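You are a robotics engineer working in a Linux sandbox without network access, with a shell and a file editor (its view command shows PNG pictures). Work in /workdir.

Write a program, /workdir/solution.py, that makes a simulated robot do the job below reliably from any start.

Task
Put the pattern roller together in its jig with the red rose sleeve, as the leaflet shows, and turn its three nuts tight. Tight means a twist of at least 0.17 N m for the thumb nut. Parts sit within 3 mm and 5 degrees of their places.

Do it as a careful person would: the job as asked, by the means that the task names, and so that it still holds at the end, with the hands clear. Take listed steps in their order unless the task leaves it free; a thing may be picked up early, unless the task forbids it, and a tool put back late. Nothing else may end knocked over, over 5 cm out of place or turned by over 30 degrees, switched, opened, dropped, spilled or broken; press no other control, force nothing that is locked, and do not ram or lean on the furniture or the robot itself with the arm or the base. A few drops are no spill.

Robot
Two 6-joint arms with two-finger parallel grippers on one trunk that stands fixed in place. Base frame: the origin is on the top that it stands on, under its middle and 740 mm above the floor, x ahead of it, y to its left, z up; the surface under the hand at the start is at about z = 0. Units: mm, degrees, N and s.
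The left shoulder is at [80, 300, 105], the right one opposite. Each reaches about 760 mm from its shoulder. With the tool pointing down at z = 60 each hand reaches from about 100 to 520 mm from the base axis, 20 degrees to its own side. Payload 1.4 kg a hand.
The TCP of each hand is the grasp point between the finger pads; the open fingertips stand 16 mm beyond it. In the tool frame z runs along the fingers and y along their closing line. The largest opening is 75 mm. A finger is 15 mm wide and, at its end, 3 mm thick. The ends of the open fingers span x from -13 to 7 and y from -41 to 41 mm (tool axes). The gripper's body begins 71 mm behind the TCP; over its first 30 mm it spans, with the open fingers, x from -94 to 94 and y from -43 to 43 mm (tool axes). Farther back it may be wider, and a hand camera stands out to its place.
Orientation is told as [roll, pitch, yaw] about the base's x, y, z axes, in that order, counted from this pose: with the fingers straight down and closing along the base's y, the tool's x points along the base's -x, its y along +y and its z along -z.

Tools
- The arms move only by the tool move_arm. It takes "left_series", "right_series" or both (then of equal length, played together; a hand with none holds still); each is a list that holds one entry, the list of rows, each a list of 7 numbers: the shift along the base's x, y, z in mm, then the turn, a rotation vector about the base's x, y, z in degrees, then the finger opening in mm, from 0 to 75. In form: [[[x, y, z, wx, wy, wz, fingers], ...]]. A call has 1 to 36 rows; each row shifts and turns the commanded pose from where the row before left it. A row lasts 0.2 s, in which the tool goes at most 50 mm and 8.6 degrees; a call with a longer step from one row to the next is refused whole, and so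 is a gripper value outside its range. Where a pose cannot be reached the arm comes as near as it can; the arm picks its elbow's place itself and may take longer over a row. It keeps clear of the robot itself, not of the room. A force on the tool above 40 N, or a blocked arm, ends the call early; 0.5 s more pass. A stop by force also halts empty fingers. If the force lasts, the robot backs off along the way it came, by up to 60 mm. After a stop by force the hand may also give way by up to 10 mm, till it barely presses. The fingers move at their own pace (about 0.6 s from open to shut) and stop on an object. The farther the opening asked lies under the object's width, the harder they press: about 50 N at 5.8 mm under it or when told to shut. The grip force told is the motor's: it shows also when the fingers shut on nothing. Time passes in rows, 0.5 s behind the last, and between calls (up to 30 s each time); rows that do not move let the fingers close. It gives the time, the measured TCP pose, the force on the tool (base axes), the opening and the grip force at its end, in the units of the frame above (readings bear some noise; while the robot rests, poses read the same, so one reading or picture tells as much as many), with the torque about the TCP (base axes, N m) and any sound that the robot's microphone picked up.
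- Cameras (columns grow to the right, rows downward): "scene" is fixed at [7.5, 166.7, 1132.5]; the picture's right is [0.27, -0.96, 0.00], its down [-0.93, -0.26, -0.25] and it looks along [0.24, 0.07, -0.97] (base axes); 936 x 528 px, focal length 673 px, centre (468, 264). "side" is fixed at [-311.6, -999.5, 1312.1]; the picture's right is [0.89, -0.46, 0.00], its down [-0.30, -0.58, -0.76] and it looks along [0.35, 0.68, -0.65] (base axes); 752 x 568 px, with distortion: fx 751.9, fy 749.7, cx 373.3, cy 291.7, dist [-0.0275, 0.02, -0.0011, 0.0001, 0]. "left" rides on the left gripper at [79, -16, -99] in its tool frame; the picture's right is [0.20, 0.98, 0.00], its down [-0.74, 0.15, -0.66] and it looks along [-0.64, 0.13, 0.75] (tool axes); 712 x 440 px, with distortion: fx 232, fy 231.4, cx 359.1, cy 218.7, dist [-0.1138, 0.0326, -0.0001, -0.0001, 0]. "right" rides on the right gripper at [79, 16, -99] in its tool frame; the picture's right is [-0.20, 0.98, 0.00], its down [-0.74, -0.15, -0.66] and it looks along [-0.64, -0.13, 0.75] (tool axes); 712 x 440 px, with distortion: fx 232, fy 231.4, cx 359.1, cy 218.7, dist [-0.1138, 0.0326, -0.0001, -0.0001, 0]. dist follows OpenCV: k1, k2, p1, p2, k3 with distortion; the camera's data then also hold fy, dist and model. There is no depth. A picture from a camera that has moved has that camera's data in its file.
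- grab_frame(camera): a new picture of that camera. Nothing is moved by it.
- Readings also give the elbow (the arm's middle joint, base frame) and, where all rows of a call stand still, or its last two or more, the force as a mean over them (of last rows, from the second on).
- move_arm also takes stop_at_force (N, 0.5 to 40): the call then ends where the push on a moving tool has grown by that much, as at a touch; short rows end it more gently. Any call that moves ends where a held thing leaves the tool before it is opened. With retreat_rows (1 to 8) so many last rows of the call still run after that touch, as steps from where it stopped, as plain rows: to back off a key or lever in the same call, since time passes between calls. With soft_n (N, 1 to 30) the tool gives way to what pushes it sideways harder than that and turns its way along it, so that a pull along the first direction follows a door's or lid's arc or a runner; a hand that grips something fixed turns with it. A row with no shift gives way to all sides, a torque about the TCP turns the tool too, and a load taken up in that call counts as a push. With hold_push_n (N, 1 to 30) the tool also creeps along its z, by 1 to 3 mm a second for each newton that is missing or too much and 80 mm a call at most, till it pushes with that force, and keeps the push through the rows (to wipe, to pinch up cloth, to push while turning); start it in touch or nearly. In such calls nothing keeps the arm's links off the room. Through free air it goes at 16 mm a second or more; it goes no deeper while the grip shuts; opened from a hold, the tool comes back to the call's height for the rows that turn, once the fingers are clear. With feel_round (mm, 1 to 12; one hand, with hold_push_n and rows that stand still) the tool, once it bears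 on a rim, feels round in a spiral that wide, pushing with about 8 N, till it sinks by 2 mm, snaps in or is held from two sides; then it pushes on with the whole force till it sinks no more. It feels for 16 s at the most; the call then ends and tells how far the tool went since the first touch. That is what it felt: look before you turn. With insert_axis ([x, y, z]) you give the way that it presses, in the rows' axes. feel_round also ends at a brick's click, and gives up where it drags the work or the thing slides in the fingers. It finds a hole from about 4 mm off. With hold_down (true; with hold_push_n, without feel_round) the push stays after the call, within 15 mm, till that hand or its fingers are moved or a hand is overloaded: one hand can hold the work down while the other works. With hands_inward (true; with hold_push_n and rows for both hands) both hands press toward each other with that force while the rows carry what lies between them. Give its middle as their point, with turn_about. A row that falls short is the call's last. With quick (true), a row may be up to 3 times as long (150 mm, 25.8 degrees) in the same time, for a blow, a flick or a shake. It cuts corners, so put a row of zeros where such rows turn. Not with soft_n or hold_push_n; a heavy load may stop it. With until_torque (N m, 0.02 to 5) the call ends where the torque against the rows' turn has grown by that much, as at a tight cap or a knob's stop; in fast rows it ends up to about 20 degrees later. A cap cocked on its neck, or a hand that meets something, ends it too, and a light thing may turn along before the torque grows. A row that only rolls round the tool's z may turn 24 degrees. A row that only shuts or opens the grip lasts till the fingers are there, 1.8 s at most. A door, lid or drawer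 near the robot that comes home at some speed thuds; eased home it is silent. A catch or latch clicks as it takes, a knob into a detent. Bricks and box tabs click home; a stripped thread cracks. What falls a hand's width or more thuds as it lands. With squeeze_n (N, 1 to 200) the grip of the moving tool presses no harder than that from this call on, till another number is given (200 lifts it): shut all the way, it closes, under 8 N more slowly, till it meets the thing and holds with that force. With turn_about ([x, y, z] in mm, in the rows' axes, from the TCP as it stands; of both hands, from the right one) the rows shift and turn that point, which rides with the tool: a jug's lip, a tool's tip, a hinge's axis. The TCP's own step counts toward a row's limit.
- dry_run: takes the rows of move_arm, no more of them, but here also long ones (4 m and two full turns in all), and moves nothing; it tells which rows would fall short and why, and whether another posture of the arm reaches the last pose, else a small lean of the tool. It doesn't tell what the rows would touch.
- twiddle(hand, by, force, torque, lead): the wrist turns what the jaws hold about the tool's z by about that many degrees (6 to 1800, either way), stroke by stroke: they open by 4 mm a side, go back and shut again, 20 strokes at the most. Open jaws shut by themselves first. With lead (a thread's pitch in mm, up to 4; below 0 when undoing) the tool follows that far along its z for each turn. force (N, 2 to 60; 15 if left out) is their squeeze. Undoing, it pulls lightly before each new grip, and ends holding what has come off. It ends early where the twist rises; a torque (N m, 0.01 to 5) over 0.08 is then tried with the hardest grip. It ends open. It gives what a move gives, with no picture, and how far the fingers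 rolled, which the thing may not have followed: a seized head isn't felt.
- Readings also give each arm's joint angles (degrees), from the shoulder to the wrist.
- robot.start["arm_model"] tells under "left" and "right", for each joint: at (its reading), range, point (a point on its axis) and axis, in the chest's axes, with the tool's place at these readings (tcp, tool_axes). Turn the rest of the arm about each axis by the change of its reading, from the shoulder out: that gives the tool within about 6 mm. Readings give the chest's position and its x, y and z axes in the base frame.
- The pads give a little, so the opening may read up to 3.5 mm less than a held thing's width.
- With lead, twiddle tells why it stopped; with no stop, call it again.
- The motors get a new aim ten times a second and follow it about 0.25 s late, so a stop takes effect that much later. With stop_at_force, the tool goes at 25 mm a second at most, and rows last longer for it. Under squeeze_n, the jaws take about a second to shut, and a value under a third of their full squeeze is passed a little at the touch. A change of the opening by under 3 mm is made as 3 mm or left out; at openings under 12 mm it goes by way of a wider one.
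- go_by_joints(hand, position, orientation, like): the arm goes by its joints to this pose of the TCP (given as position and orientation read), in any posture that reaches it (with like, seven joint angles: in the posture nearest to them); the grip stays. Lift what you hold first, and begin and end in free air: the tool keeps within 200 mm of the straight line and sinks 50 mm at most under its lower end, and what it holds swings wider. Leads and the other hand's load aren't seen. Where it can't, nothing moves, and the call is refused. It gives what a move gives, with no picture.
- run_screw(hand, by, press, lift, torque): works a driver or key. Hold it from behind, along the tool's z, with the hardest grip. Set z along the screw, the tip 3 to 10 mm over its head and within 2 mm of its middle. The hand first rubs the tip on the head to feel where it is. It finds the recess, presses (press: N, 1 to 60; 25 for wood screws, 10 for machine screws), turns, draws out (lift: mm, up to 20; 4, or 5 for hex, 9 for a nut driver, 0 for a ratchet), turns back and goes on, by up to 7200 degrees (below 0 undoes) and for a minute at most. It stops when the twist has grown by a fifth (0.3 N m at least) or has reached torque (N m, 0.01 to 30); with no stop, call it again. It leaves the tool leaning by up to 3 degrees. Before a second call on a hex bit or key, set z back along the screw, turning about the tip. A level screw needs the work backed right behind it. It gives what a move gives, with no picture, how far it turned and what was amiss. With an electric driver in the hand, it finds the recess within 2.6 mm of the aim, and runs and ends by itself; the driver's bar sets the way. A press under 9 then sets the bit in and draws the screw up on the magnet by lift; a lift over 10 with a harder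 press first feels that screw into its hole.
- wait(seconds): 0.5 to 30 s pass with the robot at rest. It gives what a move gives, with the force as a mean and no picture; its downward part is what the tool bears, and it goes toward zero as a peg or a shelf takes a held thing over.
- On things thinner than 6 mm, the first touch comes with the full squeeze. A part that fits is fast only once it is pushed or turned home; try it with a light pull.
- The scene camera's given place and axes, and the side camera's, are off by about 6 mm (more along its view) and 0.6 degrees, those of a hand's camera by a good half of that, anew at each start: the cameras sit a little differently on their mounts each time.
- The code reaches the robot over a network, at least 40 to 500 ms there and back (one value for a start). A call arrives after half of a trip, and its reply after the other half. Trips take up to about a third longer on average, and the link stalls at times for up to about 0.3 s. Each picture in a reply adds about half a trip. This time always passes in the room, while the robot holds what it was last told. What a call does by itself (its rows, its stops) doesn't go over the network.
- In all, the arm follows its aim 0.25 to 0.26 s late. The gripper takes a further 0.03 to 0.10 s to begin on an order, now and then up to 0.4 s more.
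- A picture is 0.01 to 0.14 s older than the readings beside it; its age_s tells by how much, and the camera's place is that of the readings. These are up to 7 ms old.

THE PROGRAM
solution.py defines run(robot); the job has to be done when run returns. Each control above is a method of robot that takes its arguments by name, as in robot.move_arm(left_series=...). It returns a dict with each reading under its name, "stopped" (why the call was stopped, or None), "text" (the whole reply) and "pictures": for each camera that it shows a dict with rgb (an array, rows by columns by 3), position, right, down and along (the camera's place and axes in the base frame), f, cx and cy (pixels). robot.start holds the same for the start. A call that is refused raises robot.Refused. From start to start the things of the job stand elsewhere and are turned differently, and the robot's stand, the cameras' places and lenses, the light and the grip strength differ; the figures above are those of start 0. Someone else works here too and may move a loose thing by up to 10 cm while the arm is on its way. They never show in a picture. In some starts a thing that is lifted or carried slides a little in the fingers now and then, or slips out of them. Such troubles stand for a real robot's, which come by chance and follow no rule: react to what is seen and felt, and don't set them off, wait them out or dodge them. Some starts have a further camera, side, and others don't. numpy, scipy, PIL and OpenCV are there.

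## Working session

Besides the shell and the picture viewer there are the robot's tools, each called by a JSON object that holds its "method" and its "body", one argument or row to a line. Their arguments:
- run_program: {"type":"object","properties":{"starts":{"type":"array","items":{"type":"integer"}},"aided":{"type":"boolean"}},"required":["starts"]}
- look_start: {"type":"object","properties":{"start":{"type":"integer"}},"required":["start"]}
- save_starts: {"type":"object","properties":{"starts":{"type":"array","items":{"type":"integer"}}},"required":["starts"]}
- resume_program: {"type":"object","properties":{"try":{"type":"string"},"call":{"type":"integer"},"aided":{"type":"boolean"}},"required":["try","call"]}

Start 0 reads:
time: 0.0
left_position: [398.4, 298.2, 131.5]
left_orientation: [-0.2, 0.0, 0.2]
left_wrist_force: [0.2, -0.6, 0.2]
left_moment: [-0.01, 0.02, 0.03]
left_grip_width: 74.9
left_finger_force: 0.2
left_joint angles: [0.2, 25.0, 0.0, 72.6, 82.4, 89.8, 0.4]
left_elbow: [191.0, 300.0, 344.1]
right_position: [398.5, -298.0, 131.7]
right_orientation: [0.1, -0.1, -0.2]
right_wrist_force: [-0.6, 0.6, 0.5]
right_moment: [0.01, -0.02, -0.01]
right_grip_width: 74.9
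right_finger_force: 0.1
right_joint angles: [0.2, 24.9, 0.0, 72.5, 82.4, 89.9, 0.4]
right_elbow: [190.9, -298.9, 344.1]
chest position: [0.1, 0.2, 104.7]
chest axes: [[1.0, 0.0, 0.0], [0.0, 1.0, 0.0], [0.0, 0.0, 1.0]]
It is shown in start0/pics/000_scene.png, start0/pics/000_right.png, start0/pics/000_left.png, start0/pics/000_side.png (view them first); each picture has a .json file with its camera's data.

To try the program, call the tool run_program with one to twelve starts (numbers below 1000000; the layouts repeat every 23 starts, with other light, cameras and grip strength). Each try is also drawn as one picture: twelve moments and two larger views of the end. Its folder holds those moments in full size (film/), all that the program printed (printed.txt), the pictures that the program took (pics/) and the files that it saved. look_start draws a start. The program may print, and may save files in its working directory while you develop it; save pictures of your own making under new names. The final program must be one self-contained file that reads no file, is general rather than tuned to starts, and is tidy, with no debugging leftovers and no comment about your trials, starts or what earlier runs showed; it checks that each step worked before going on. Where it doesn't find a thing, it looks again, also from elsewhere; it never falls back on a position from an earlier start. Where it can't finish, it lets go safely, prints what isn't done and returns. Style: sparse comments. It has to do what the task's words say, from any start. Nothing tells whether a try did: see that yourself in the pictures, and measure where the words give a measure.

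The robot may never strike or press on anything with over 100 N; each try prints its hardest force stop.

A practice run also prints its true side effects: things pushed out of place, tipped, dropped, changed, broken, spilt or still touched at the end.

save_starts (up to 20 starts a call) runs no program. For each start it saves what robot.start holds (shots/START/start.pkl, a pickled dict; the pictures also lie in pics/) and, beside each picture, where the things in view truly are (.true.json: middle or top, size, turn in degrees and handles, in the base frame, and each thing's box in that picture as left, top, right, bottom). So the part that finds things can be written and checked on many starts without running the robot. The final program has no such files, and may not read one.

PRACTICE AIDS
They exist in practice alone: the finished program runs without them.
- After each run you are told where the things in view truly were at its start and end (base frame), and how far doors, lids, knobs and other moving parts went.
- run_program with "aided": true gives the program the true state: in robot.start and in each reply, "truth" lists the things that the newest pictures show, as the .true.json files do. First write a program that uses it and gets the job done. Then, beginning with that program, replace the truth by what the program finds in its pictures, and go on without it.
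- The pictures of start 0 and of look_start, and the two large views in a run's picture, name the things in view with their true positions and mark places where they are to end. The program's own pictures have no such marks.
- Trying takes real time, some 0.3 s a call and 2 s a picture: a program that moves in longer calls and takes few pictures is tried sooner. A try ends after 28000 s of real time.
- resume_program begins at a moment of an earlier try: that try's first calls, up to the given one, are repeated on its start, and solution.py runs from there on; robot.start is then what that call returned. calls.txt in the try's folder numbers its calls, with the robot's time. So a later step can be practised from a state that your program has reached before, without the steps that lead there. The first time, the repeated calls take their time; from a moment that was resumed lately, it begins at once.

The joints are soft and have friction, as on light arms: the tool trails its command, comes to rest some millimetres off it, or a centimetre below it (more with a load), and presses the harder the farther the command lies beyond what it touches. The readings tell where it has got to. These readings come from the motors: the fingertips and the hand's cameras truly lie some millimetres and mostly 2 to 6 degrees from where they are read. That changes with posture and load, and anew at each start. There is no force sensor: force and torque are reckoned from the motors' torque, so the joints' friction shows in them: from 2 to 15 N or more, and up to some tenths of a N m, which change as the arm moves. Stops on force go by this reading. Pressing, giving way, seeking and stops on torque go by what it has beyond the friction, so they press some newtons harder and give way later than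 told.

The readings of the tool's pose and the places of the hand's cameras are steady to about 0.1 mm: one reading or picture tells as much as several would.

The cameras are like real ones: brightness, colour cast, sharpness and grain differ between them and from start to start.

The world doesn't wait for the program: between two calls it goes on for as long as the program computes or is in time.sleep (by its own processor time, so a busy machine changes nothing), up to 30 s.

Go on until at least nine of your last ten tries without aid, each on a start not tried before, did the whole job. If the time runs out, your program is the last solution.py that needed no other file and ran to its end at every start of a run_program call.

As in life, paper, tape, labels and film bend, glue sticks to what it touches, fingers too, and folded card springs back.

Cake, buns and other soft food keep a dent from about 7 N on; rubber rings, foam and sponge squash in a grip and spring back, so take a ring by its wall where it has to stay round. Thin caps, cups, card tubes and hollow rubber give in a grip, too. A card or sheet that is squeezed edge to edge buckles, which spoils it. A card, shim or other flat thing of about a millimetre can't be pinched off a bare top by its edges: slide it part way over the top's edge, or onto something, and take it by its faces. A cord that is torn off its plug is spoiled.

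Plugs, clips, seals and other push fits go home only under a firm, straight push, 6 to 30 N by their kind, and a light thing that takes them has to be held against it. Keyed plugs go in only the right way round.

```bash
cd /workdir; ls -laR . | head -50; cat start0/pics/*.json; nproc; free -g; python3 -c "import cv2,scipy,numpy;print(cv2.__version__,scipy.__version__,numpy.__version__)"
```

```text
.:
total 16
drwxr-xr-x  4 agent agent 4096 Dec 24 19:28 .
drwxr-xr-x 22 root  root  4096 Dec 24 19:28 ..
drwxr-xr-x  2 agent agent 4096 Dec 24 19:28 pics
drwxr-xr-x  3 agent agent 4096 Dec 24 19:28 start0

./pics:
total 8
drwxr-xr-x 2 agent agent 4096 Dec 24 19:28 .
drwxr-xr-x 4 agent agent 4096 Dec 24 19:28 ..

./start0:
total 12
drwxr-xr-x 3 agent agent 4096 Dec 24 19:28 .
drwxr-xr-x 4 agent agent 4096 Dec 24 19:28 ..
drwxr-xr-x 2 agent agent 4096 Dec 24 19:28 pics

./start0/pics:
total 2052
drwxr-xr-x 2 agent agent   4096 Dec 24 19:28 .
drwxr-xr-x 3 agent agent   4096 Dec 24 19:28 ..
-rw-r--r-- 1 agent agent    276 Jan  1  1970 000_left.json
-rw-r--r-- 1 agent agent 402443 Jan  1  1970 000_left.png
-rw-r--r-- 1 agent agent    276 Jan  1  1970 000_right.json
-rw-r--r-- 1 agent agent 431173 Jan  1  1970 000_right.png
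-rw-r--r-- 1 agent agent    194 Jan  1  1970 000_scene.json
-rw-r--r-- 1 agent agent 692272 Jan  1  1970 000_scene.png
-rw-r--r-- 1 agent agent    271 Jan  1  1970 000_side.json
-rw-r--r-- 1 agent agent 538866 Jan  1  1970 000_side.png
{"position": [318.5, 283.4, 231.5], "right": [-0.2058, 0.9786, -0.0028], "down": [0.7372, 0.1569, 0.6572], "along": [0.6436, 0.1333, -0.7537], "f": 232.0, "cx": 359.1, "cy": 218.7, "fy": 231.4, "dist": [-0.1138, 0.0326, -0.0001, -0.0001, 0], "model": "radial", "age_s": 0.038}{"position": [318.4, -281.3, 230.4], "right": [0.2055, 0.9787, 0.003], "down": [0.7363, -0.1567, 0.6582], "along": [0.6446, -0.1331, -0.7528], "f": 232.0, "cx": 359.1, "cy": 218.7, "fy": 231.4, "dist": [-0.1138, 0.0326, -0.0001, -0.0001, 0], "model": "radial", "age_s": 0.029}{"position": [7.5, 166.7, 1132.5], "right": [0.2726, -0.9621, 0.0], "down": [-0.9319, -0.2641, -0.2485], "along": [0.2391, 0.0678, -0.9686], "f": 673.0, "cx": 468.0, "cy": 264.0, "age_s": 0.096}{"position": [-311.6, -999.5, 1312.1], "right": [0.8897, -0.4566, 0.0], "down": [-0.2968, -0.5783, -0.7599], "along": [0.347, 0.6761, -0.65], "f": 751.9, "cx": 373.3, "cy": 291.7, "fy": 749.7, "dist": [-0.0275, 0.02, -0.0011, 0.0001, 0], "model": "radial", "age_s": 0.08}2
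               total        used        free      shared  buff/cache   available
Mem:               3           0           3           0           0           3
Swap:              0           0           0
4.12.0 1.16.1 2.3.5
```

View /workdir/start0/pics/000_scene.png

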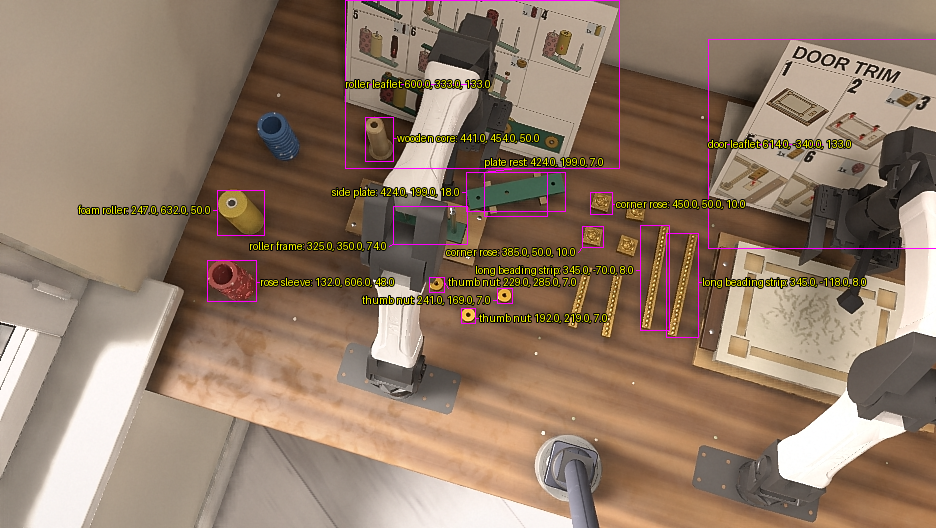

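View /workdir/start0/pics/000_right.png

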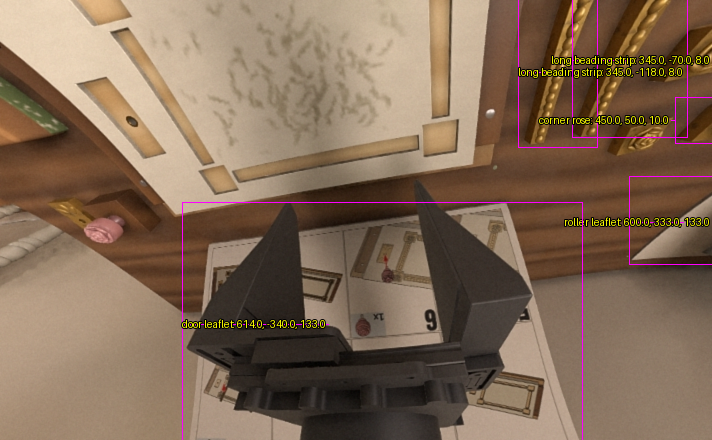

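View /workdir/start0/pics/000_left.png

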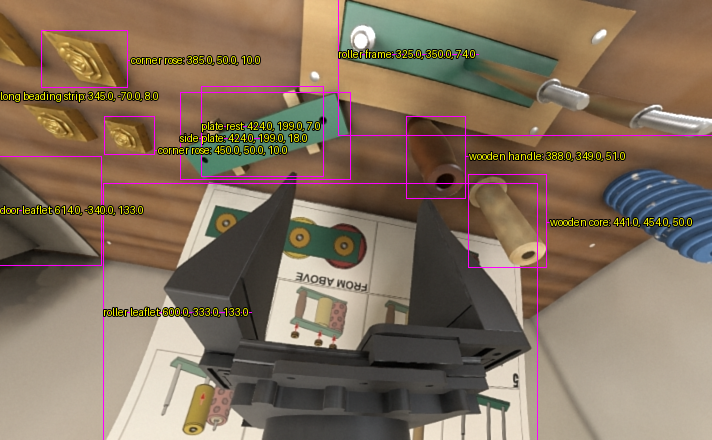

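View /workdir/start0/pics/000_side.png

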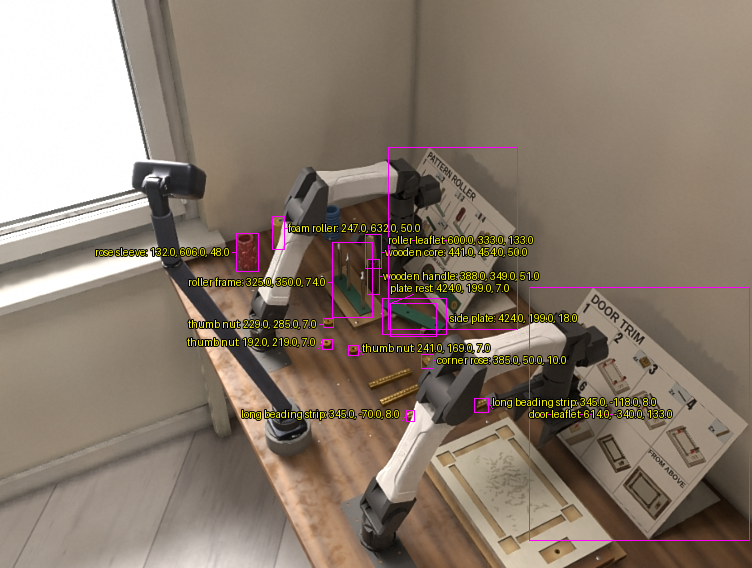

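{"method": "save_starts", "body": {
  "starts": [0,1,2,3,4,5,6,7,8,9,10,11,12,13,14,15,16,17,18,19]
}}

```text
shots/0: start.pkl, pics/000_scene.true.json, pics/000_right.true.json, pics/000_left.true.json, pics/000_side.true.json
shots/1: start.pkl, pics/000_scene.true.json, pics/000_right.true.json, pics/000_left.true.json, pics/000_side.true.json
shots/2: start.pkl, pics/000_scene.true.json, pics/000_right.true.json, pics/000_left.true.json, pics/000_side.true.json
shots/3: start.pkl, pics/000_scene.true.json, pics/000_right.true.json, pics/000_left.true.json, pics/000_side.true.json
shots/4: start.pkl, pics/000_scene.true.json, pics/000_right.true.json, pics/000_left.true.json, pics/000_side.true.json
shots/5: start.pkl, pics/000_scene.true.json, pics/000_right.true.json, pics/000_left.true.json, pics/000_side.true.json
shots/6: start.pkl, pics/000_scene.true.json, pics/000_right.true.json, pics/000_left.true.json, pics/000_side.true.json
shots/7: start.pkl, pics/000_scene.true.json, pics/000_right.true.json, pics/000_left.true.json, pics/000_side.true.json
shots/8: start.pkl, pics/000_scene.true.json, pics/000_right.true.json, pics/000_left.true.json, pics/000_side.true.json
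shots/9: start.pkl, pics/000_scene.true.json, pics/000_right.true.json, pics/000_left.true.json, pics/000_side.true.json
shots/10: start.pkl, pics/000_scene.true.json, pics/000_right.true.json, pics/000_left.true.json, pics/000_side.true.json
shots/11: start.pkl, pics/000_scene.true.json, pics/000_right.true.json, pics/000_left.true.json, pics/000_side.true.json
shots/12: start.pkl, pics/000_scene.true.json, pics/000_right.true.json, pics/000_left.true.json, pics/000_side.true.json
shots/13: start.pkl, pics/000_scene.true.json, pics/000_right.true.json, pics/000_left.true.json, pics/000_side.true.json
shots/14: start.pkl, pics/000_scene.true.json, pics/000_right.true.json, pics/000_left.true.json, pics/000_side.true.json
shots/15: start.pkl, pics/000_scene.true.json, pics/000_right.true.json, pics/000_left.true.json, pics/000_side.true.json
shots/16: start.pkl, pics/000_scene.true.json, pics/000_right.true.json, pics/000_left.true.json, pics/000_side.true.json
shots/17: start.pkl, pics/000_scene.true.json, pics/000_right.true.json, pics/000_left.true.json, pics/000_side.true.json
shots/18: start.pkl, pics/000_scene.true.json, pics/000_right.true.json, pics/000_left.true.json, pics/000_side.true.json
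shots/19: start.pkl, pics/000_scene.true.json, pics/000_right.true.json, pics/000_left.true.json, pics/000_side.true.json
```

{"method": "save_starts", "body": {
  "starts": [20,21,22]
}}

```text
shots/20: start.pkl, pics/000_scene.true.json, pics/000_right.true.json, pics/000_left.true.json, pics/000_side.true.json
shots/21: start.pkl, pics/000_scene.true.json, pics/000_right.true.json, pics/000_left.true.json, pics/000_side.true.json
shots/22: start.pkl, pics/000_scene.true.json, pics/000_right.true.json, pics/000_left.true.json, pics/000_side.true.json
```

```bash
cd /workdir; ls shots/0 shots/0/pics; cat shots/0/pics/000_scene.true.json; echo; python3 -c "
import pickle
s=pickle.load(open('shots/0/start.pkl','rb'))
for k,v in s.items():
    if k=='pictures':
        for c,p in v.items(): print(c,{a:(b if a!='rgb' else b.shape) for a,b in p.items()})
    else: print(k,v)
"
```

```text
shots/0:
pics
start.pkl

shots/0/pics:
000_left.json
000_left.png
000_left.true.json
000_right.json
000_right.png
000_right.true.json
000_scene.json
000_scene.png
000_scene.true.json
000_side.json
000_side.png
000_side.true.json
{"time_s": 0.0, "things": [{"name": "wooden core", "centre": [441.0, 454.0, 50.0], "size": [44.0, 44.0, 100.0], "yaw": -51.0, "tilt": 0, "foot_top_z": [0.0, 100.0], "box": [365, 117, 393, 161]}, {"name": "rose sleeve", "centre": [132.0, 606.0, 48.0], "size": [52.0, 52.0, 95.0], "yaw": 119.0, "tilt": 0, "foot_top_z": [0.0, 95.0], "box": [207, 260, 256, 301]}, {"name": "foam roller", "centre": [247.0, 632.0, 50.0], "size": [48.0, 48.0, 100.0], "yaw": 160.0, "tilt": 0, "foot_top_z": [0.0, 100.0], "box": [217, 190, 264, 235]}, {"name": "wooden handle", "centre": [388.0, 349.0, 51.0], "size": [29.0, 29.0, 102.0], "yaw": -28.0, "tilt": 0, "foot_top_z": [0.0, 102.0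]}, {"name": "side plate", "centre": [424.0, 199.0, 18.0], "size": [170.0, 36.0, 8.0], "yaw": -62.0, "tilt": 0, "foot_top_z": [14.0, 22.0], "box": [466, 172, 565, 211]}, {"name": "thumb nut", "centre": [241.0, 169.0, 7.0], "size": [24.0, 24.0, 14.0], "yaw": -121.0, "tilt": 0, "foot_top_z": [0.0, 14.0], "box": [497, 288, 512, 303]}, {"name": "thumb nut", "centre": [192.0, 219.0, 7.0], "size": [24.0, 24.0, 14.0], "yaw": -20.0, "tilt": 0, "foot_top_z": [0.0, 14.0], "box": [461, 308, 475, 323]}, {"name": "thumb nut", "centre": [229.0, 285.0, 7.0], "size": [24.0, 24.0, 14.0], "yaw": -64.0, "tilt": 0, "foot_top_z": [0.0, 14.0], "box": [429, 277, 444, 292]}, {"name": "roller frame", "centre": [325.0, 350.0, 74.0], "size": [170.0, 36.0, 130.0], "yaw": -90.0, "tilt": 0, "foot_top_z": [9.0, 139.0], "box": [393, 206, 467, 244]}, {"name": "plate rest", "centre": [424.0, 199.0, 7.0], "size": [102.0, 60.0, 14.0], "yaw": -62.0, "tilt": 0, "foot_top_z": [0.0, 14.0], "box": [484, 172, 547, 216]}, {"name": "roller leaflet", "centre": [600.0, 333.0, 133.0], "size": [420.0, 193.0, 265.0], "yaw": -92.0, "tilt": 0, "foot_top_z": [0.0, 265.0], "box": [345, 0, 619, 168]}, {"name": "door leaflet", "centre": [614.0, -340.0, 133.0], "size": [420.0, 193.0, 265.0], "yaw": -90.0, "tilt": 0, "foot_top_z": [0.0, 265.0], "box": [708, 39, 936, 248]}, {"name": "long beading strip", "centre": [345.0, -118.0, 8.0], "size": [184.0, 14.0, 16.0], "yaw": 0.0, "tilt": 0, "foot_top_z": [0.0, 16.0], "box": [666, 233, 698, 337]}, {"name": "long beading strip", "centre": [345.0, -70.0, 8.0], "size": [184.0, 14.0, 16.0], "yaw": 2.0, "tilt": 0, "foot_top_z": [0.0, 16.0], "box": [640, 225, 669, 330]}, {"name": "corner rose", "centre": [385.0, 50.0, 10.0], "size": [30.0, 30.0, 20.0], "yaw": -87.0, "tilt": 0, "foot_top_z":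 [0.0, 20.0], "box": [582, 226, 603, 247]}, {"name": "corner rose", "centre": [450.0, 50.0, 10.0], "size": [30.0, 30.0, 20.0], "yaw": -92.0, "tilt": 0, "foot_top_z": [0.0, 20.0], "box": [590, 192, 612, 214]}]}
stopped None
text time: 0.0
left_position: [398.4, 298.2, 131.5]
left_orientation: [-0.2, 0.0, 0.2]
left_wrist_force: [0.2, -0.6, 0.2]
left_moment: [-0.01, 0.02, 0.03]
left_grip_width: 74.9
left_finger_force: 0.2
left_joint angles: [0.2, 25.0, 0.0, 72.6, 82.4, 89.8, 0.4]
left_elbow: [191.0, 300.0, 344.1]
right_position: [398.5, -298.0, 131.7]
right_orientation: [0.1, -0.1, -0.2]
right_wrist_force: [-0.6, 0.6, 0.5]
right_moment: [0.01, -0.02, -0.01]
right_grip_width: 74.9
right_finger_force: 0.1
right_joint angles: [0.2, 24.9, 0.0, 72.5, 82.4, 89.9, 0.4]
right_elbow: [190.9, -298.9, 344.1]
chest position: [0.1, 0.2, 104.7]
chest axes: [[1.0, 0.0, 0.0], [0.0, 1.0, 0.0], [0.0, 0.0, 1.0]]
time 0.0
left_position [398.4, 298.2, 131.5]
left_orientation [-0.2, 0.0, 0.2]
left_wrist_force [0.2, -0.6, 0.2]
left_moment [-0.01, 0.02, 0.03]
left_grip_width 74.9
left_finger_force 0.2
left_joint angles [0.2, 25.0, 0.0, 72.6, 82.4, 89.8, 0.4]
left_elbow [191.0, 300.0, 344.1]
right_position [398.5, -298.0, 131.7]
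right_orientation [0.1, -0.1, -0.2]
right_wrist_force [-0.6, 0.6, 0.5]
right_moment [0.01, -0.02, -0.01]
right_grip_width 74.9
right_finger_force 0.1
right_joint angles [0.2, 24.9, 0.0, 72.5, 82.4, 89.9, 0.4]
right_elbow [190.9, -298.9, 344.1]
chest position [0.1, 0.2, 104.7]
chest axes [[1.0, 0.0, 0.0], [0.0, 1.0, 0.0], [0.0, 0.0, 1.0]]
scene {'position': array([   7.5,  166.7, 1132.5]), 'right': array([ 0.2726, -0.9621,  0.    ]), 'down': array([-0.9319, -0.2641, -0.2485]), 'along': array([ 0.2391,  0.0678, -0.9686]), 'f': 673.0, 'cx': 468.0, 'cy': 264.0, 'age_s': 0.096, 'rgb': (528, 936, 3)}
right {'position': array([ 318.4, -281.3,  230.4]), 'right': array([0.2055, 0.9787, 0.003 ]), 'down': array([ 0.7363, -0.1567,  0.6582]), 'along': array([ 0.6446, -0.1331, -0.7528]), 'f': 232.0, 'cx': 359.1, 'cy': 218.7, 'fy': 231.4, 'dist': array([-1.138e-01,  3.260e-02, -1.000e-04, -1.000e-04,  0.000e+00]), 'model': 'radial', 'age_s': 0.029, 'rgb': (440, 712, 3)}
left {'position': array([318.5, 283.4, 231.5]), 'right': array([-0.2058,  0.9786, -0.0028]), 'down': array([0.7372, 0.1569, 0.6572]), 'along': array([ 0.6436,  0.1333, -0.7537]), 'f': 232.0, 'cx': 359.1, 'cy': 218.7, 'fy': 231.4, 'dist': array([-1.138e-01,  3.260e-02, -1.000e-04, -1.000e-04,  0.000e+00]), 'model': 'radial', 'age_s': 0.038, 'rgb': (440, 712, 3)}
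side {'position': array([-311.6, -999.5, 1312.1]), 'right': array([ 0.8897, -0.4566,  0.    ]), 'down': array([-0.2968, -0.5783, -0.7599]), 'along': array([ 0.347 ,  0.6761, -0.65  ]), 'f': 751.9, 'cx': 373.3, 'cy': 291.7, 'fy': 749.7, 'dist': array([-0.0275,  0.02  , -0.0011,  0.0001,  0.    ]), 'model': 'radial', 'age_s': 0.08, 'rgb': (568, 752, 3)}
arm_model {'left': {'at': [0.19, 24.96, 0.0, 72.58, 82.41, 89.81, 0.35], 'range': [[-148.0, 173.0], [-88.0, 118.0], [0.0, 0.0], [2.0, 175.0], [-88.0, 88.0], [2.0, 178.0], [-118.0, 118.0]], 'point': [[60.0, 300.0, -40.9], [80.0, 299.9, 0.0], [80.0, 299.9, 0.0], [191.4, 299.5, 239.4], [442.2, 298.7, 266.7], [481.7, 298.6, 192.7], [442.3, 298.6, 157.4]], 'axis': [[0.0, 0.0, -1.0], [0.0034, 1.0, 0.0], [0.0, 0.0, 0.0], [0.0034, 1.0, 0.0], [0.0034, 1.0, 0.0], [1.0, -0.0034, 0.0009], [-0.0009, 0.0034, 1.0]], 'slides': [False, False, False, False, False, False, False], 'tcp': [398.4, 298.0, 26.4], 'tool_axes': [[-1.0, -0.0028, -0.0009], [-0.0028, 1.0, -0.0034], [0.0009, -0.0034, -1.0]]}, 'right': {'at': [0.24, 24.93, 0.0, 72.51, 82.42, 89.9, 0.39], 'range': [[-148.0, 173.0], [-88.0, 118.0], [0.0, 0.0], [2.0, 175.0], [-88.0, 88.0], [2.0, 178.0], [-118.0, 118.0]], 'point': [[60.0, -300.0, -40.9], [80.0, -299.9, 0.0], [80.0, -299.9, 0.0], [191.3, -299.4, 239.4], [442.0, -298.4, 267.2], [481.6, -298.2, 193.3], [442.2, -298.3, 157.9]], 'axis': [[0.0, 0.0, 1.0], [-0.0042, 1.0, 0.0], [0.0, 0.0, 0.0], [-0.0042, 1.0, 0.0], [-0.0042, 1.0, 0.0], [-1.0, -0.0042, -0.0024], [0.0024, 0.0017, -1.0]], 'slides': [False, False, False, False, False, False, False], 'tcp': [398.5, -298.0, 26.8], 'tool_axes': [[-1.0, 0.0027, -0.0024], [0.0027, 1.0, 0.0017], [0.0024, 0.0017, -1.0]]}}
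```

```bash
cd /workdir; mkdir -p dev; cat > dev/truth.py <<'E'
import json,glob,pickle
def truth(s):
    out=[]
    for f in glob.glob(f'/workdir/shots/{s}/pics/*.true.json'):
        for t in json.load(open(f))['things']:
            if not any(o['name']==t['name'] and o['centre']==t['centre'] for o in out): out.append(t)
    return out
if __name__=='__main__':
  for s in range(23):
    st=pickle.load(open(f'/workdir/shots/{s}/start.pkl','rb'))
    print(s,list(st['pictures']),st['pictures']['scene']['position'],st['left_position'],st['right_position'], st['chest position'])
    for t in sorted(truth(s),key=lambda t:t['name']):
        if any(k in t['name'] for k in('beading','corner','door')): continue
        print('   ',t['name'],t['centre'],t['size'],t['yaw'])
E
python3 dev/truth.py
```

```text
0 ['scene', 'right', 'left', 'side'] [   7.5  166.7 1132.5] [398.4, 298.2, 131.5] [398.5, -298.0, 131.7] [0.1, 0.2, 104.7]
    foam roller [247.0, 632.0, 50.0] [48.0, 48.0, 100.0] 160.0
    plate rest [424.0, 199.0, 7.0] [102.0, 60.0, 14.0] -62.0
    roller frame [325.0, 350.0, 74.0] [170.0, 36.0, 130.0] -90.0
    roller leaflet [600.0, 333.0, 133.0] [420.0, 193.0, 265.0] -92.0
    rose sleeve [132.0, 606.0, 48.0] [52.0, 52.0, 95.0] 119.0
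    side plate [424.0, 199.0, 18.0] [170.0, 36.0, 8.0] -62.0
    thumb nut [241.0, 169.0, 7.0] [24.0, 24.0, 14.0] -121.0
    thumb nut [192.0, 219.0, 7.0] [24.0, 24.0, 14.0] -20.0
    thumb nut [229.0, 285.0, 7.0] [24.0, 24.0, 14.0] -64.0
    wooden core [441.0, 454.0, 50.0] [44.0, 44.0, 100.0] -51.0
    wooden handle [388.0, 349.0, 51.0] [29.0, 29.0, 102.0] -28.0
1 ['scene', 'right', 'left', 'side'] [   4.6 -121.1 1101.3] [159.3, 538.8, 125.0] [400.0, -297.7, 113.3] [-0.2, -0.1, 105.0]
    foam roller [441.0, 431.0, 50.0] [48.0, 48.0, 100.0] -50.0
    ribbed sleeve [395.0, 620.0, 48.0] [52.0, 52.0, 95.0] 0.0
    roller frame [325.0, 350.0, 74.0] [170.0, 36.0, 130.0] -90.0
    rose sleeve [235.0, 439.0, 48.0] [52.0, 52.0, 95.0] -138.0
    side plate [441.0, 267.0, 18.0] [170.0, 36.0, 8.0] -107.0
    thumb nut [243.0, 243.0, 7.0] [24.0, 24.0, 14.0] 33.0
    thumb nut [120.0, 153.0, 7.0] [24.0, 24.0, 14.0] -113.0
    thumb nut [250.0, 142.0, 7.0] [24.0, 24.0, 14.0] 99.0
    wooden core [430.0, 539.0, 50.0] [44.0, 44.0, 100.0] -105.0
    wooden handle [215.0, 357.0, 51.0] [29.0, 29.0, 102.0] -174.0
2 ['scene', 'right', 'left', 'side'] [ 174.6  103.6 1136.2] [159.1, 538.7, 125.7] [399.4, -297.7, 130.3] [0.1, 0.0, 104.9]
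    cork block [285.0, -575.0, 20.0] [96.0, 54.0, 40.0] 2.0
    foam roller [425.0, 527.0, 50.0] [48.0, 48.0, 100.0] 133.0
    knob holder [435.0, -575.0, 13.0] [56.0, 56.0, 26.0] -90.0
    ribbed sleeve [395.0, 670.0, 48.0] [52.0, 52.0, 95.0] 0.0
    roller frame [325.0, 400.0, 74.0] [170.0, 36.0, 130.0] -90.0
    rose sleeve [223.0, 530.0, 48.0] [52.0, 52.0, 95.0] -150.0
    side plate [422.0, 259.0, 18.0] [170.0, 36.0, 8.0] -75.0
    thumb nut [110.0, 369.0, 7.0] [24.0, 24.0, 14.0] 150.0
    thumb nut [225.0, 272.0, 7.0] [24.0, 24.0, 14.0] -122.0
    thumb nut [448.0, 441.0, 7.0] [24.0, 24.0, 14.0] 18.0
    wooden core [347.0, 583.0, 50.0] [44.0, 44.0, 100.0] 4.0
    wooden handle [219.0, 130.0, 14.0] [29.0, 29.0, 102.0] -19.0
3 ['scene', 'right', 'left', 'side'] [  29.4 -230.4 1484.2] [399.2, 297.8, 123.2] [399.9, -298.6, 130.6] [-0.2, 0.1, 105.2]
    foam roller [99.0, 677.0, 50.0] [48.0, 48.0, 100.0] -13.0
    plate rest [424.0, 255.0, 7.0] [102.0, 60.0, 14.0] -90.0
    roller frame [325.0, 400.0, 74.0] [170.0, 36.0, 130.0] -90.0
    roller leaflet [598.0, 427.0, 133.0] [420.0, 193.0, 265.0] -88.0
    rose sleeve [243.0, 364.0, 48.0] [52.0, 52.0, 95.0] 32.0
    side plate [424.0, 255.0, 18.0] [170.0, 36.0, 8.0] -90.0
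    thumb nut [150.0, 280.0, 7.0] [24.0, 24.0, 14.0] 141.0
    thumb nut [307.0, 140.0, 7.0] [24.0, 24.0, 14.0] 167.0
    thumb nut [320.0, 202.0, 7.0] [24.0, 24.0, 14.0] 166.0
    wooden core [93.0, 464.0, 50.0] [44.0, 44.0, 100.0] -13.0
    wooden handle [278.0, 529.0, 51.0] [29.0, 29.0, 102.0] -81.0
4 ['scene', 'right', 'left', 'side'] [ 421.9  244.3 1138.8] [399.1, 297.6, 119.8] [397.2, -298.7, 131.1] [-0.0, -0.1, 105.0]
    foam roller [148.0, 583.0, 50.0] [48.0, 48.0, 100.0] -41.0
    plate rest [411.0, 218.0, 7.0] [102.0, 60.0, 14.0] -86.0
    roller frame [325.0, 400.0, 74.0] [170.0, 36.0, 130.0] -90.0
    roller leaflet [607.0, 413.0, 133.0] [420.0, 193.0, 265.0] -90.0
    rose sleeve [317.0, 568.0, 48.0] [52.0, 52.0, 95.0] -143.0
    side plate [411.0, 218.0, 18.0] [170.0, 36.0, 8.0] -86.0
    thumb nut [296.0, 267.0, 7.0] [24.0, 24.0, 14.0] -102.0
    thumb nut [203.0, 227.0, 7.0] [24.0, 24.0, 14.0] 18.0
    thumb nut [449.0, 410.0, 7.0] [24.0, 24.0, 14.0] 106.0
    wooden core [241.0, 373.0, 50.0] [44.0, 44.0, 100.0] -121.0
    wooden handle [195.0, 300.0, 51.0] [29.0, 29.0, 102.0] 109.0
5 ['scene', 'right', 'left', 'side'] [ 345.6  281.  1212. ] [398.8, 298.1, 125.7] [397.6, -298.4, 131.1] [0.1, -0.1, 104.8]
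    foam roller [99.0, 498.0, 50.0] [48.0, 48.0, 100.0] 49.0
    plate rest [420.0, 218.0, 7.0] [102.0, 60.0, 14.0] -123.0
    roller frame [325.0, 400.0, 74.0] [170.0, 36.0, 130.0] -90.0
    roller leaflet [614.0, 400.0, 133.0] [420.0, 193.0, 265.0] -90.0
    rose sleeve [149.0, 758.0, 48.0] [52.0, 52.0, 95.0] -1.0
    side plate [420.0, 218.0, 18.0] [170.0, 36.0, 8.0] -123.0
    thumb nut [318.0, 191.0, 7.0] [24.0, 24.0, 14.0] 129.0
    thumb nut [467.0, 385.0, 7.0] [24.0, 24.0, 14.0] 1.0
    thumb nut [421.0, 363.0, 7.0] [24.0, 24.0, 14.0] 30.0
    wooden core [406.0, 444.0, 50.0] [44.0, 44.0, 100.0] -35.0
    wooden handle [46.0, 168.0, 51.0] [29.0, 29.0, 102.0] 115.0
6 ['scene', 'right', 'left', 'side'] [ 242.4 -123.  1082.4] [398.0, 297.6, 135.2] [396.7, -298.0, 130.0] [-0.0, -0.0, 104.9]
    foam roller [400.0, 305.0, 50.0] [48.0, 48.0, 100.0] 155.0
    plate rest [445.0, 171.0, 7.0] [102.0, 60.0, 14.0] -100.0
    ribbed sleeve [395.0, 470.0, 48.0] [52.0, 52.0, 95.0] 0.0
    roller frame [325.0, 200.0, 74.0] [170.0, 36.0, 130.0] -90.0
    rose sleeve [185.0, 347.0, 48.0] [52.0, 52.0, 95.0] -86.0
    side plate [445.0, 171.0, 18.0] [170.0, 36.0, 8.0] -100.0
    thumb nut [431.0, -35.0, 7.0] [24.0, 24.0, 14.0] 126.0
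    thumb nut [161.0, 59.0, 7.0] [24.0, 24.0, 14.0] 24.0
    thumb nut [250.0, 59.0, 7.0] [24.0, 24.0, 14.0] 45.0
    wooden core [249.0, 229.0, 50.0] [44.0, 44.0, 100.0] -76.0
    wooden handle [245.0, -60.0, 51.0] [29.0, 29.0, 102.0] -12.0
7 ['scene', 'right', 'left', 'side'] [-173.   387.6 1171. ] [397.5, 298.1, 132.3] [397.2, -298.2, 130.9] [-0.0, 0.2, 105.0]
    foam roller [200.0, 433.0, 50.0] [48.0, 48.0, 100.0] -146.0
    plate rest [365.0, 272.0, 7.0] [102.0, 60.0, 14.0] -75.0
    roller frame [275.0, 450.0, 74.0] [170.0, 36.0, 130.0] -90.0
    roller leaflet [552.0, 486.0, 133.0] [420.0, 193.0, 265.0] -93.0
    rose sleeve [136.0, 737.0, 48.0] [52.0, 52.0, 95.0] 123.0
    side plate [365.0, 272.0, 18.0] [170.0, 36.0, 8.0] -75.0
    thumb nut [403.0, 459.0, 7.0] [24.0, 24.0, 14.0] 171.0
    thumb nut [85.0, 483.0, 7.0] [24.0, 24.0, 14.0] 89.0
    thumb nut [139.0, 286.0, 7.0] [24.0, 24.0, 14.0] -161.0
    wooden core [114.0, 571.0, 50.0] [44.0, 44.0, 100.0] 91.0
    wooden handle [224.0, 227.0, 51.0] [29.0, 29.0, 102.0] 95.0
8 ['scene', 'right', 'left', 'side'] [  57.4  -58.  1085.5] [159.6, 538.8, 133.3] [398.0, -297.8, 134.2] [0.2, 0.1, 105.0]
    foam roller [305.0, 510.0, 50.0] [48.0, 48.0, 100.0] 36.0
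    ribbed sleeve [395.0, 620.0, 48.0] [52.0, 52.0, 95.0] 0.0
    roller frame [325.0, 350.0, 74.0] [170.0, 36.0, 130.0] -90.0
    rose sleeve [199.0, 615.0, 48.0] [52.0, 52.0, 95.0] -112.0
    side plate [421.0, 226.0, 18.0] [170.0, 36.0, 8.0] -93.0
    thumb nut [160.0, 437.0, 7.0] [24.0, 24.0, 14.0] 159.0
    thumb nut [257.0, 412.0, 7.0] [24.0, 24.0, 14.0] 122.0
    thumb nut [323.0, 176.0, 7.0] [24.0, 24.0, 14.0] 44.0
    wooden core [253.0, 269.0, 50.0] [44.0, 44.0, 100.0] 63.0
    wooden handle [216.0, 167.0, 51.0] [29.0, 29.0, 102.0] -77.0
9 ['scene', 'right', 'left', 'side'] [  45.2 -210.1  979.7] [398.9, 297.6, 131.4] [398.3, -297.8, 130.9] [-0.0, -0.0, 105.1]
    foam roller [292.0, 425.0, 50.0] [48.0, 48.0, 100.0] -155.0
    plate rest [439.0, 121.0, 7.0] [102.0, 60.0, 14.0] -90.0
    ribbed sleeve [395.0, 470.0, 48.0] [52.0, 52.0, 95.0] 0.0
    roller frame [325.0, 200.0, 74.0] [170.0, 36.0, 130.0] -90.0
    rose sleeve [445.0, 267.0, 48.0] [52.0, 52.0, 95.0] -23.0
    side plate [439.0, 121.0, 18.0] [170.0, 36.0, 8.0] -90.0
    thumb nut [247.0, 28.0, 7.0] [24.0, 24.0, 14.0] -50.0
    thumb nut [385.0, -15.0, 7.0] [24.0, 24.0, 14.0] -146.0
    thumb nut [361.0, 46.0, 7.0] [24.0, 24.0, 14.0] 4.0
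    wooden core [223.0, 202.0, 50.0] [44.0, 44.0, 100.0] -34.0
    wooden handle [155.0, 146.0, 51.0] [29.0, 29.0, 102.0] 46.0
10 ['scene', 'right', 'left', 'side'] [ 194.2 -155.2 1096.9] [399.7, 297.9, 115.6] [399.3, -298.0, 131.0] [-0.0, 0.1, 105.1]
    foam roller [152.0, 521.0, 50.0] [48.0, 48.0, 100.0] -157.0
    ribbed sleeve [395.0, 470.0, 48.0] [52.0, 52.0, 95.0] 0.0
    roller frame [325.0, 200.0, 74.0] [170.0, 36.0, 130.0] -90.0
    roller leaflet [602.0, 219.0, 133.0] [420.0, 193.0, 265.0] -89.0
    rose sleeve [246.0, 353.0, 48.0] [52.0, 52.0, 95.0] 96.0
    side plate [435.0, 74.0, 18.0] [170.0, 36.0, 8.0] -81.0
    thumb nut [233.0, -20.0, 7.0] [24.0, 24.0, 14.0] -46.0
    thumb nut [257.0, 136.0, 7.0] [24.0, 24.0, 14.0] 34.0
    thumb nut [225.0, 187.0, 7.0] [24.0, 24.0, 14.0] 116.0
    wooden core [172.0, 72.0, 50.0] [44.0, 44.0, 100.0] 131.0
    wooden handle [224.0, 273.0, 51.0] [29.0, 29.0, 102.0] -42.0
11 ['scene', 'right', 'left', 'side'] [ 129.9  175.3 1429.4] [398.6, 297.8, 131.3] [399.0, -298.2, 130.6] [-0.0, -0.0, 105.0]
    foam roller [414.0, 383.0, 50.0] [48.0, 48.0, 100.0] 83.0
    plate rest [428.0, 183.0, 7.0] [102.0, 60.0, 14.0] -82.0
    ribbed sleeve [395.0, 470.0, 48.0] [52.0, 52.0, 95.0] 0.0
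    roller frame [325.0, 200.0, 74.0] [170.0, 36.0, 130.0] -90.0
    rose sleeve [302.0, 461.0, 48.0] [52.0, 52.0, 95.0] 166.0
    side plate [428.0, 183.0, 18.0] [170.0, 36.0, 8.0] -82.0
    thumb nut [259.0, 15.0, 7.0] [24.0, 24.0, 14.0] 13.0
    thumb nut [153.0, 155.0, 7.0] [24.0, 24.0, 14.0] -141.0
    thumb nut [377.0, 57.0, 7.0] [24.0, 24.0, 14.0] -42.0
    wooden core [281.0, 348.0, 50.0] [44.0, 44.0, 100.0] -92.0
    wooden handle [232.0, 162.0, 51.0] [29.0, 29.0, 102.0] -133.0
12 ['scene', 'right', 'left', 'side'] [-163.2  -37.4 1480. ] [398.3, 297.9, 131.7] [399.2, -297.9, 130.6] [-0.1, 0.0, 105.0]
    foam roller [128.0, 474.0, 50.0] [48.0, 48.0, 100.0] 71.0
    plate rest [448.0, 245.0, 7.0] [102.0, 60.0, 14.0] -84.0
    roller frame [325.0, 400.0, 74.0] [170.0, 36.0, 130.0] -90.0
    roller leaflet [605.0, 377.0, 133.0] [420.0, 193.0, 265.0] -92.0
    rose sleeve [275.0, 711.0, 48.0] [52.0, 52.0, 95.0] -152.0
    side plate [448.0, 245.0, 18.0] [170.0, 36.0, 8.0] -84.0
    thumb nut [224.0, 177.0, 7.0] [24.0, 24.0, 14.0] -148.0
    thumb nut [282.0, 209.0, 7.0] [24.0, 24.0, 14.0] 136.0
    thumb nut [392.0, 516.0, 7.0] [24.0, 24.0, 14.0] -71.0
    wooden core [211.0, 505.0, 50.0] [44.0, 44.0, 100.0] 124.0
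    wooden handle [220.0, 307.0, 51.0] [29.0, 29.0, 102.0] -171.0
13 ['scene', 'right', 'left', 'side'] [ 497.2  418.3 1372.3] [399.3, 297.7, 115.0] [399.5, -297.7, 130.5] [-0.0, -0.2, 105.0]
    foam roller [317.0, 383.0, 50.0] [48.0, 48.0, 100.0] -121.0
    ribbed sleeve [395.0, 470.0, 48.0] [52.0, 52.0, 95.0] 0.0
    roller frame [325.0, 200.0, 74.0] [170.0, 36.0, 130.0] -90.0
    roller leaflet [610.0, 215.0, 133.0] [420.0, 193.0, 265.0] -89.0
    rose sleeve [239.0, 286.0, 48.0] [52.0, 52.0, 95.0] -9.0
    side plate [443.0, 48.0, 18.0] [170.0, 36.0, 8.0] -105.0
    thumb nut [168.0, 349.0, 7.0] [24.0, 24.0, 14.0] 159.0
    thumb nut [152.0, 141.0, 7.0] [24.0, 24.0, 14.0] 107.0
    thumb nut [249.0, 175.0, 7.0] [24.0, 24.0, 14.0] -67.0
    wooden core [281.0, 490.0, 50.0] [44.0, 44.0, 100.0] 54.0
    wooden handle [388.0, 208.0, 51.0] [29.0, 29.0, 102.0] -80.0
14 ['scene', 'right', 'left', 'side'] [ 184.   355.5 1180.6] [398.1, 297.8, 132.8] [396.8, -297.8, 131.8] [0.1, -0.1, 105.1]
    foam roller [430.0, 559.0, 50.0] [48.0, 48.0, 100.0] -23.0
    plate rest [403.0, 216.0, 7.0] [102.0, 60.0, 14.0] -89.0
    roller frame [325.0, 400.0, 74.0] [170.0, 36.0, 130.0] -90.0
    roller leaflet [614.0, 400.0, 133.0] [420.0, 193.0, 265.0] -90.0
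    rose sleeve [183.0, 730.0, 48.0] [52.0, 52.0, 95.0] -180.0
    side plate [403.0, 216.0, 18.0] [170.0, 36.0, 8.0] -89.0
    thumb nut [395.0, 433.0, 7.0] [24.0, 24.0, 14.0] -6.0
    thumb nut [229.0, 368.0, 7.0] [24.0, 24.0, 14.0] -56.0
    thumb nut [414.0, 342.0, 7.0] [24.0, 24.0, 14.0] 145.0
    wooden core [317.0, 586.0, 50.0] [44.0, 44.0, 100.0] 171.0
    wooden handle [168.0, 192.0, 51.0] [29.0, 29.0, 102.0] 110.0
15 ['scene', 'right', 'left', 'side'] [  48.9   38.5 1486.3] [397.6, 298.0, 127.2] [398.9, -297.9, 128.1] [0.0, 0.0, 104.9]
    foam roller [409.0, 411.0, 50.0] [48.0, 48.0, 100.0] 179.0
    plate rest [436.0, 166.0, 7.0] [102.0, 60.0, 14.0] -89.0
    roller frame [325.0, 350.0, 74.0] [170.0, 36.0, 130.0] -90.0
    roller leaflet [614.0, 350.0, 133.0] [420.0, 193.0, 265.0] -90.0
    rose sleeve [267.0, 689.0, 48.0] [52.0, 52.0, 95.0] -52.0
    side plate [436.0, 166.0, 18.0] [170.0, 36.0, 8.0] -89.0
    thumb nut [234.0, 258.0, 7.0] [24.0, 24.0, 14.0] -36.0
    thumb nut [295.0, 108.0, 7.0] [24.0, 24.0, 14.0] 7.0
    thumb nut [391.0, 313.0, 7.0] [24.0, 24.0, 14.0] 36.0
    wooden core [384.0, 488.0, 50.0] [44.0, 44.0, 100.0] 2.0
    wooden handle [239.0, 455.0, 51.0] [29.0, 29.0, 102.0] -152.0
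16 ['scene', 'right', 'left', 'side'] [ 322.8  224.2 1172.3] [158.9, 538.6, 132.0] [397.2, -298.0, 131.1] [0.1, -0.0, 104.9]
    cork block [285.0, -525.0, 20.0] [96.0, 54.0, 40.0] 2.0
    foam roller [194.0, 376.0, 50.0] [48.0, 48.0, 100.0] 9.0
    knob holder [435.0, -525.0, 13.0] [56.0, 56.0, 26.0] -90.0
    leaf backplate [435.0, -605.0, 6.0] [28.0, 66.0, 11.0] -94.0
    ribbed sleeve [395.0, 720.0, 48.0] [52.0, 52.0, 95.0] 0.0
    roller frame [325.0, 450.0, 74.0] [170.0, 36.0, 130.0] -90.0
    rose sleeve [408.0, 619.0, 48.0] [52.0, 52.0, 95.0] -179.0
    side plate [451.0, 308.0, 18.0] [170.0, 36.0, 8.0] -81.0
    thumb nut [285.0, 288.0, 7.0] [24.0, 24.0, 14.0] 77.0
    thumb nut [272.0, 218.0, 7.0] [24.0, 24.0, 14.0] -11.0
    thumb nut [263.0, 349.0, 7.0] [24.0, 24.0, 14.0] -57.0
    wooden core [251.0, 550.0, 50.0] [44.0, 44.0, 100.0] 39.0
    wooden handle [435.0, 474.0, 51.0] [29.0, 29.0, 102.0] 0.0
17 ['scene', 'right', 'left', 'side'] [ 420.1  228.1 1468.5] [399.6, 297.8, 115.8] [397.6, -298.0, 130.6] [-0.0, 0.2, 105.0]
    foam roller [429.0, 564.0, 50.0] [48.0, 48.0, 100.0] -171.0
    plate rest [453.0, 282.0, 7.0] [102.0, 60.0, 14.0] -90.0
    roller frame [325.0, 400.0, 74.0] [170.0, 36.0, 130.0] -90.0
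    roller leaflet [600.0, 353.0, 133.0] [420.0, 193.0, 265.0] -91.0
    rose sleeve [279.0, 571.0, 48.0] [52.0, 52.0, 95.0] 60.0
    side plate [453.0, 282.0, 18.0] [170.0, 36.0, 8.0] -90.0
    thumb nut [419.0, 412.0, 7.0] [24.0, 24.0, 14.0] 3.0
    thumb nut [327.0, 224.0, 7.0] [24.0, 24.0, 14.0] 136.0
    thumb nut [388.0, 337.0, 7.0] [24.0, 24.0, 14.0] 92.0
    wooden core [246.0, 439.0, 50.0] [44.0, 44.0, 100.0] 177.0
    wooden handle [239.0, 259.0, 51.0] [29.0, 29.0, 102.0] -176.0
18 ['scene', 'right', 'left', 'side'] [-103.5   45.   626.3] [397.0, 297.7, 133.7] [396.9, -297.8, 131.3] [-0.0, -0.1, 104.9]
    foam roller [302.0, 642.0, 50.0] [48.0, 48.0, 100.0] 18.0
    plate rest [430.0, 236.0, 7.0] [102.0, 60.0, 14.0] -91.0
    roller frame [325.0, 400.0, 74.0] [170.0, 36.0, 130.0] -90.0
    roller leaflet [612.0, 415.0, 133.0] [420.0, 193.0, 265.0] -90.0
    rose sleeve [299.0, 545.0, 48.0] [52.0, 52.0, 95.0] 162.0
    side plate [430.0, 236.0, 18.0] [170.0, 36.0, 8.0] -91.0
    thumb nut [100.0, 138.0, 7.0] [24.0, 24.0, 14.0] -80.0
    thumb nut [283.0, 166.0, 7.0] [24.0, 24.0, 14.0] -136.0
    thumb nut [416.0, 447.0, 7.0] [24.0, 24.0, 14.0] 94.0
    wooden core [185.0, 236.0, 50.0] [44.0, 44.0, 100.0] -112.0
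    wooden handle [225.0, 474.0, 51.0] [29.0, 29.0, 102.0] 124.0
19 ['scene', 'right', 'left', 'side'] [ 493.   111.8 1518.8] [398.0, 297.4, 126.6] [399.8, -298.3, 130.2] [0.1, -0.2, 104.9]
    foam roller [229.0, 441.0, 50.0] [48.0, 48.0, 100.0] -22.0
    plate rest [423.0, 288.0, 7.0] [102.0, 60.0, 14.0] -108.0
    roller frame [325.0, 400.0, 74.0] [170.0, 36.0, 130.0] -90.0
    roller leaflet [611.0, 474.0, 133.0] [420.0, 193.0, 265.0] -90.0
    rose sleeve [135.0, 513.0, 48.0] [52.0, 52.0, 95.0] 153.0
    side plate [423.0, 288.0, 18.0] [170.0, 36.0, 8.0] -108.0
    thumb nut [164.0, 327.0, 7.0] [24.0, 24.0, 14.0] 98.0
    thumb nut [284.0, 265.0, 7.0] [24.0, 24.0, 14.0] -112.0
    thumb nut [282.0, 139.0, 7.0] [24.0, 24.0, 14.0] 60.0
    wooden core [421.0, 474.0, 50.0] [44.0, 44.0, 100.0] -125.0
    wooden handle [223.0, 259.0, 51.0] [29.0, 29.0, 102.0] 103.0
20 ['scene', 'right', 'left', 'side'] [-109.5   43.2  620.5] [399.4, 297.6, 114.5] [397.1, -298.5, 131.3] [-0.1, -0.1, 105.0]
    foam roller [439.0, 309.0, 50.0] [48.0, 48.0, 100.0] 108.0
    ribbed sleeve [395.0, 470.0, 48.0] [52.0, 52.0, 95.0] 0.0
    roller frame [325.0, 200.0, 74.0] [170.0, 36.0, 130.0] -90.0
    roller leaflet [600.0, 212.0, 133.0] [420.0, 193.0, 265.0] -89.0
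    rose sleeve [360.0, 364.0, 48.0] [52.0, 52.0, 95.0] 4.0
    side plate [454.0, 80.0, 18.0] [170.0, 36.0, 8.0] -93.0
    thumb nut [255.0, 148.0, 7.0] [24.0, 24.0, 14.0] -97.0
    thumb nut [179.0, 103.0, 7.0] [24.0, 24.0, 14.0] 131.0
    thumb nut [302.0, -9.0, 7.0] [24.0, 24.0, 14.0] -44.0
    wooden core [173.0, 221.0, 50.0] [44.0, 44.0, 100.0] -98.0
    wooden handle [235.0, 249.0, 51.0] [29.0, 29.0, 102.0] 92.0
21 ['scene', 'right', 'left', 'side'] [ -34.4  -56.6 1046.9] [398.6, 298.2, 125.9] [398.7, -297.8, 126.3] [-0.0, -0.1, 104.8]
    foam roller [427.0, 244.0, 50.0] [48.0, 48.0, 100.0] -20.0
    ribbed sleeve [395.0, 470.0, 48.0] [52.0, 52.0, 95.0] 0.0
    roller frame [325.0, 200.0, 74.0] [170.0, 36.0, 130.0] -90.0
    rose sleeve [167.0, 288.0, 48.0] [52.0, 52.0, 95.0] -155.0
    side plate [425.0, 94.0, 18.0] [170.0, 36.0, 8.0] -69.0
    thumb nut [295.0, 44.0, 7.0] [24.0, 24.0, 14.0] -58.0
    thumb nut [120.0, 101.0, 7.0] [24.0, 24.0, 14.0] 50.0
    thumb nut [225.0, 73.0, 7.0] [24.0, 24.0, 14.0] 122.0
    wooden core [414.0, 371.0, 50.0] [44.0, 44.0, 100.0] 35.0
    wooden handle [154.0, 18.0, 51.0] [29.0, 29.0, 102.0] 95.0
22 ['scene', 'right', 'left', 'side'] [-209.3  453.4 1387.3] [398.4, 297.6, 132.4] [398.2, -298.2, 130.9] [-0.1, 0.1, 105.0]
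    foam roller [222.0, 597.0, 50.0] [48.0, 48.0, 100.0] 106.0
    plate rest [443.0, 338.0, 7.0] [102.0, 60.0, 14.0] -92.0
    roller frame [325.0, 400.0, 74.0] [170.0, 36.0, 130.0] -90.0
    roller leaflet [595.0, 428.0, 133.0] [420.0, 193.0, 265.0] -91.0
    rose sleeve [179.0, 421.0, 48.0] [52.0, 52.0, 95.0] -1.0
    side plate [443.0, 338.0, 18.0] [170.0, 36.0, 8.0] -92.0
    thumb nut [254.0, 449.0, 7.0] [24.0, 24.0, 14.0] 92.0
    thumb nut [269.0, 138.0, 7.0] [24.0, 24.0, 14.0] -72.0
    thumb nut [262.0, 319.0, 7.0] [24.0, 24.0, 14.0] -31.0
    wooden core [292.0, 631.0, 50.0] [44.0, 44.0, 100.0] 177.0
    wooden handle [197.0, 308.0, 51.0] [29.0, 29.0, 102.0] 89.0
```

```bash
cd /workdir; python3 -c "
import cv2,numpy as np
for k in range(4):
    ims=[cv2.imread(f'shots/{s}/pics/000_scene.png') for s in range(k*6,min(23,k*6+6))]
    while len(ims)<6: ims.append(ims[0]*0)
    cv2.imwrite(f'pics/m{k}.png',np.vstack([np.hstack(ims[i:i+2]) for i in (0,2,4)]))
"
```

```text
(no output)
```

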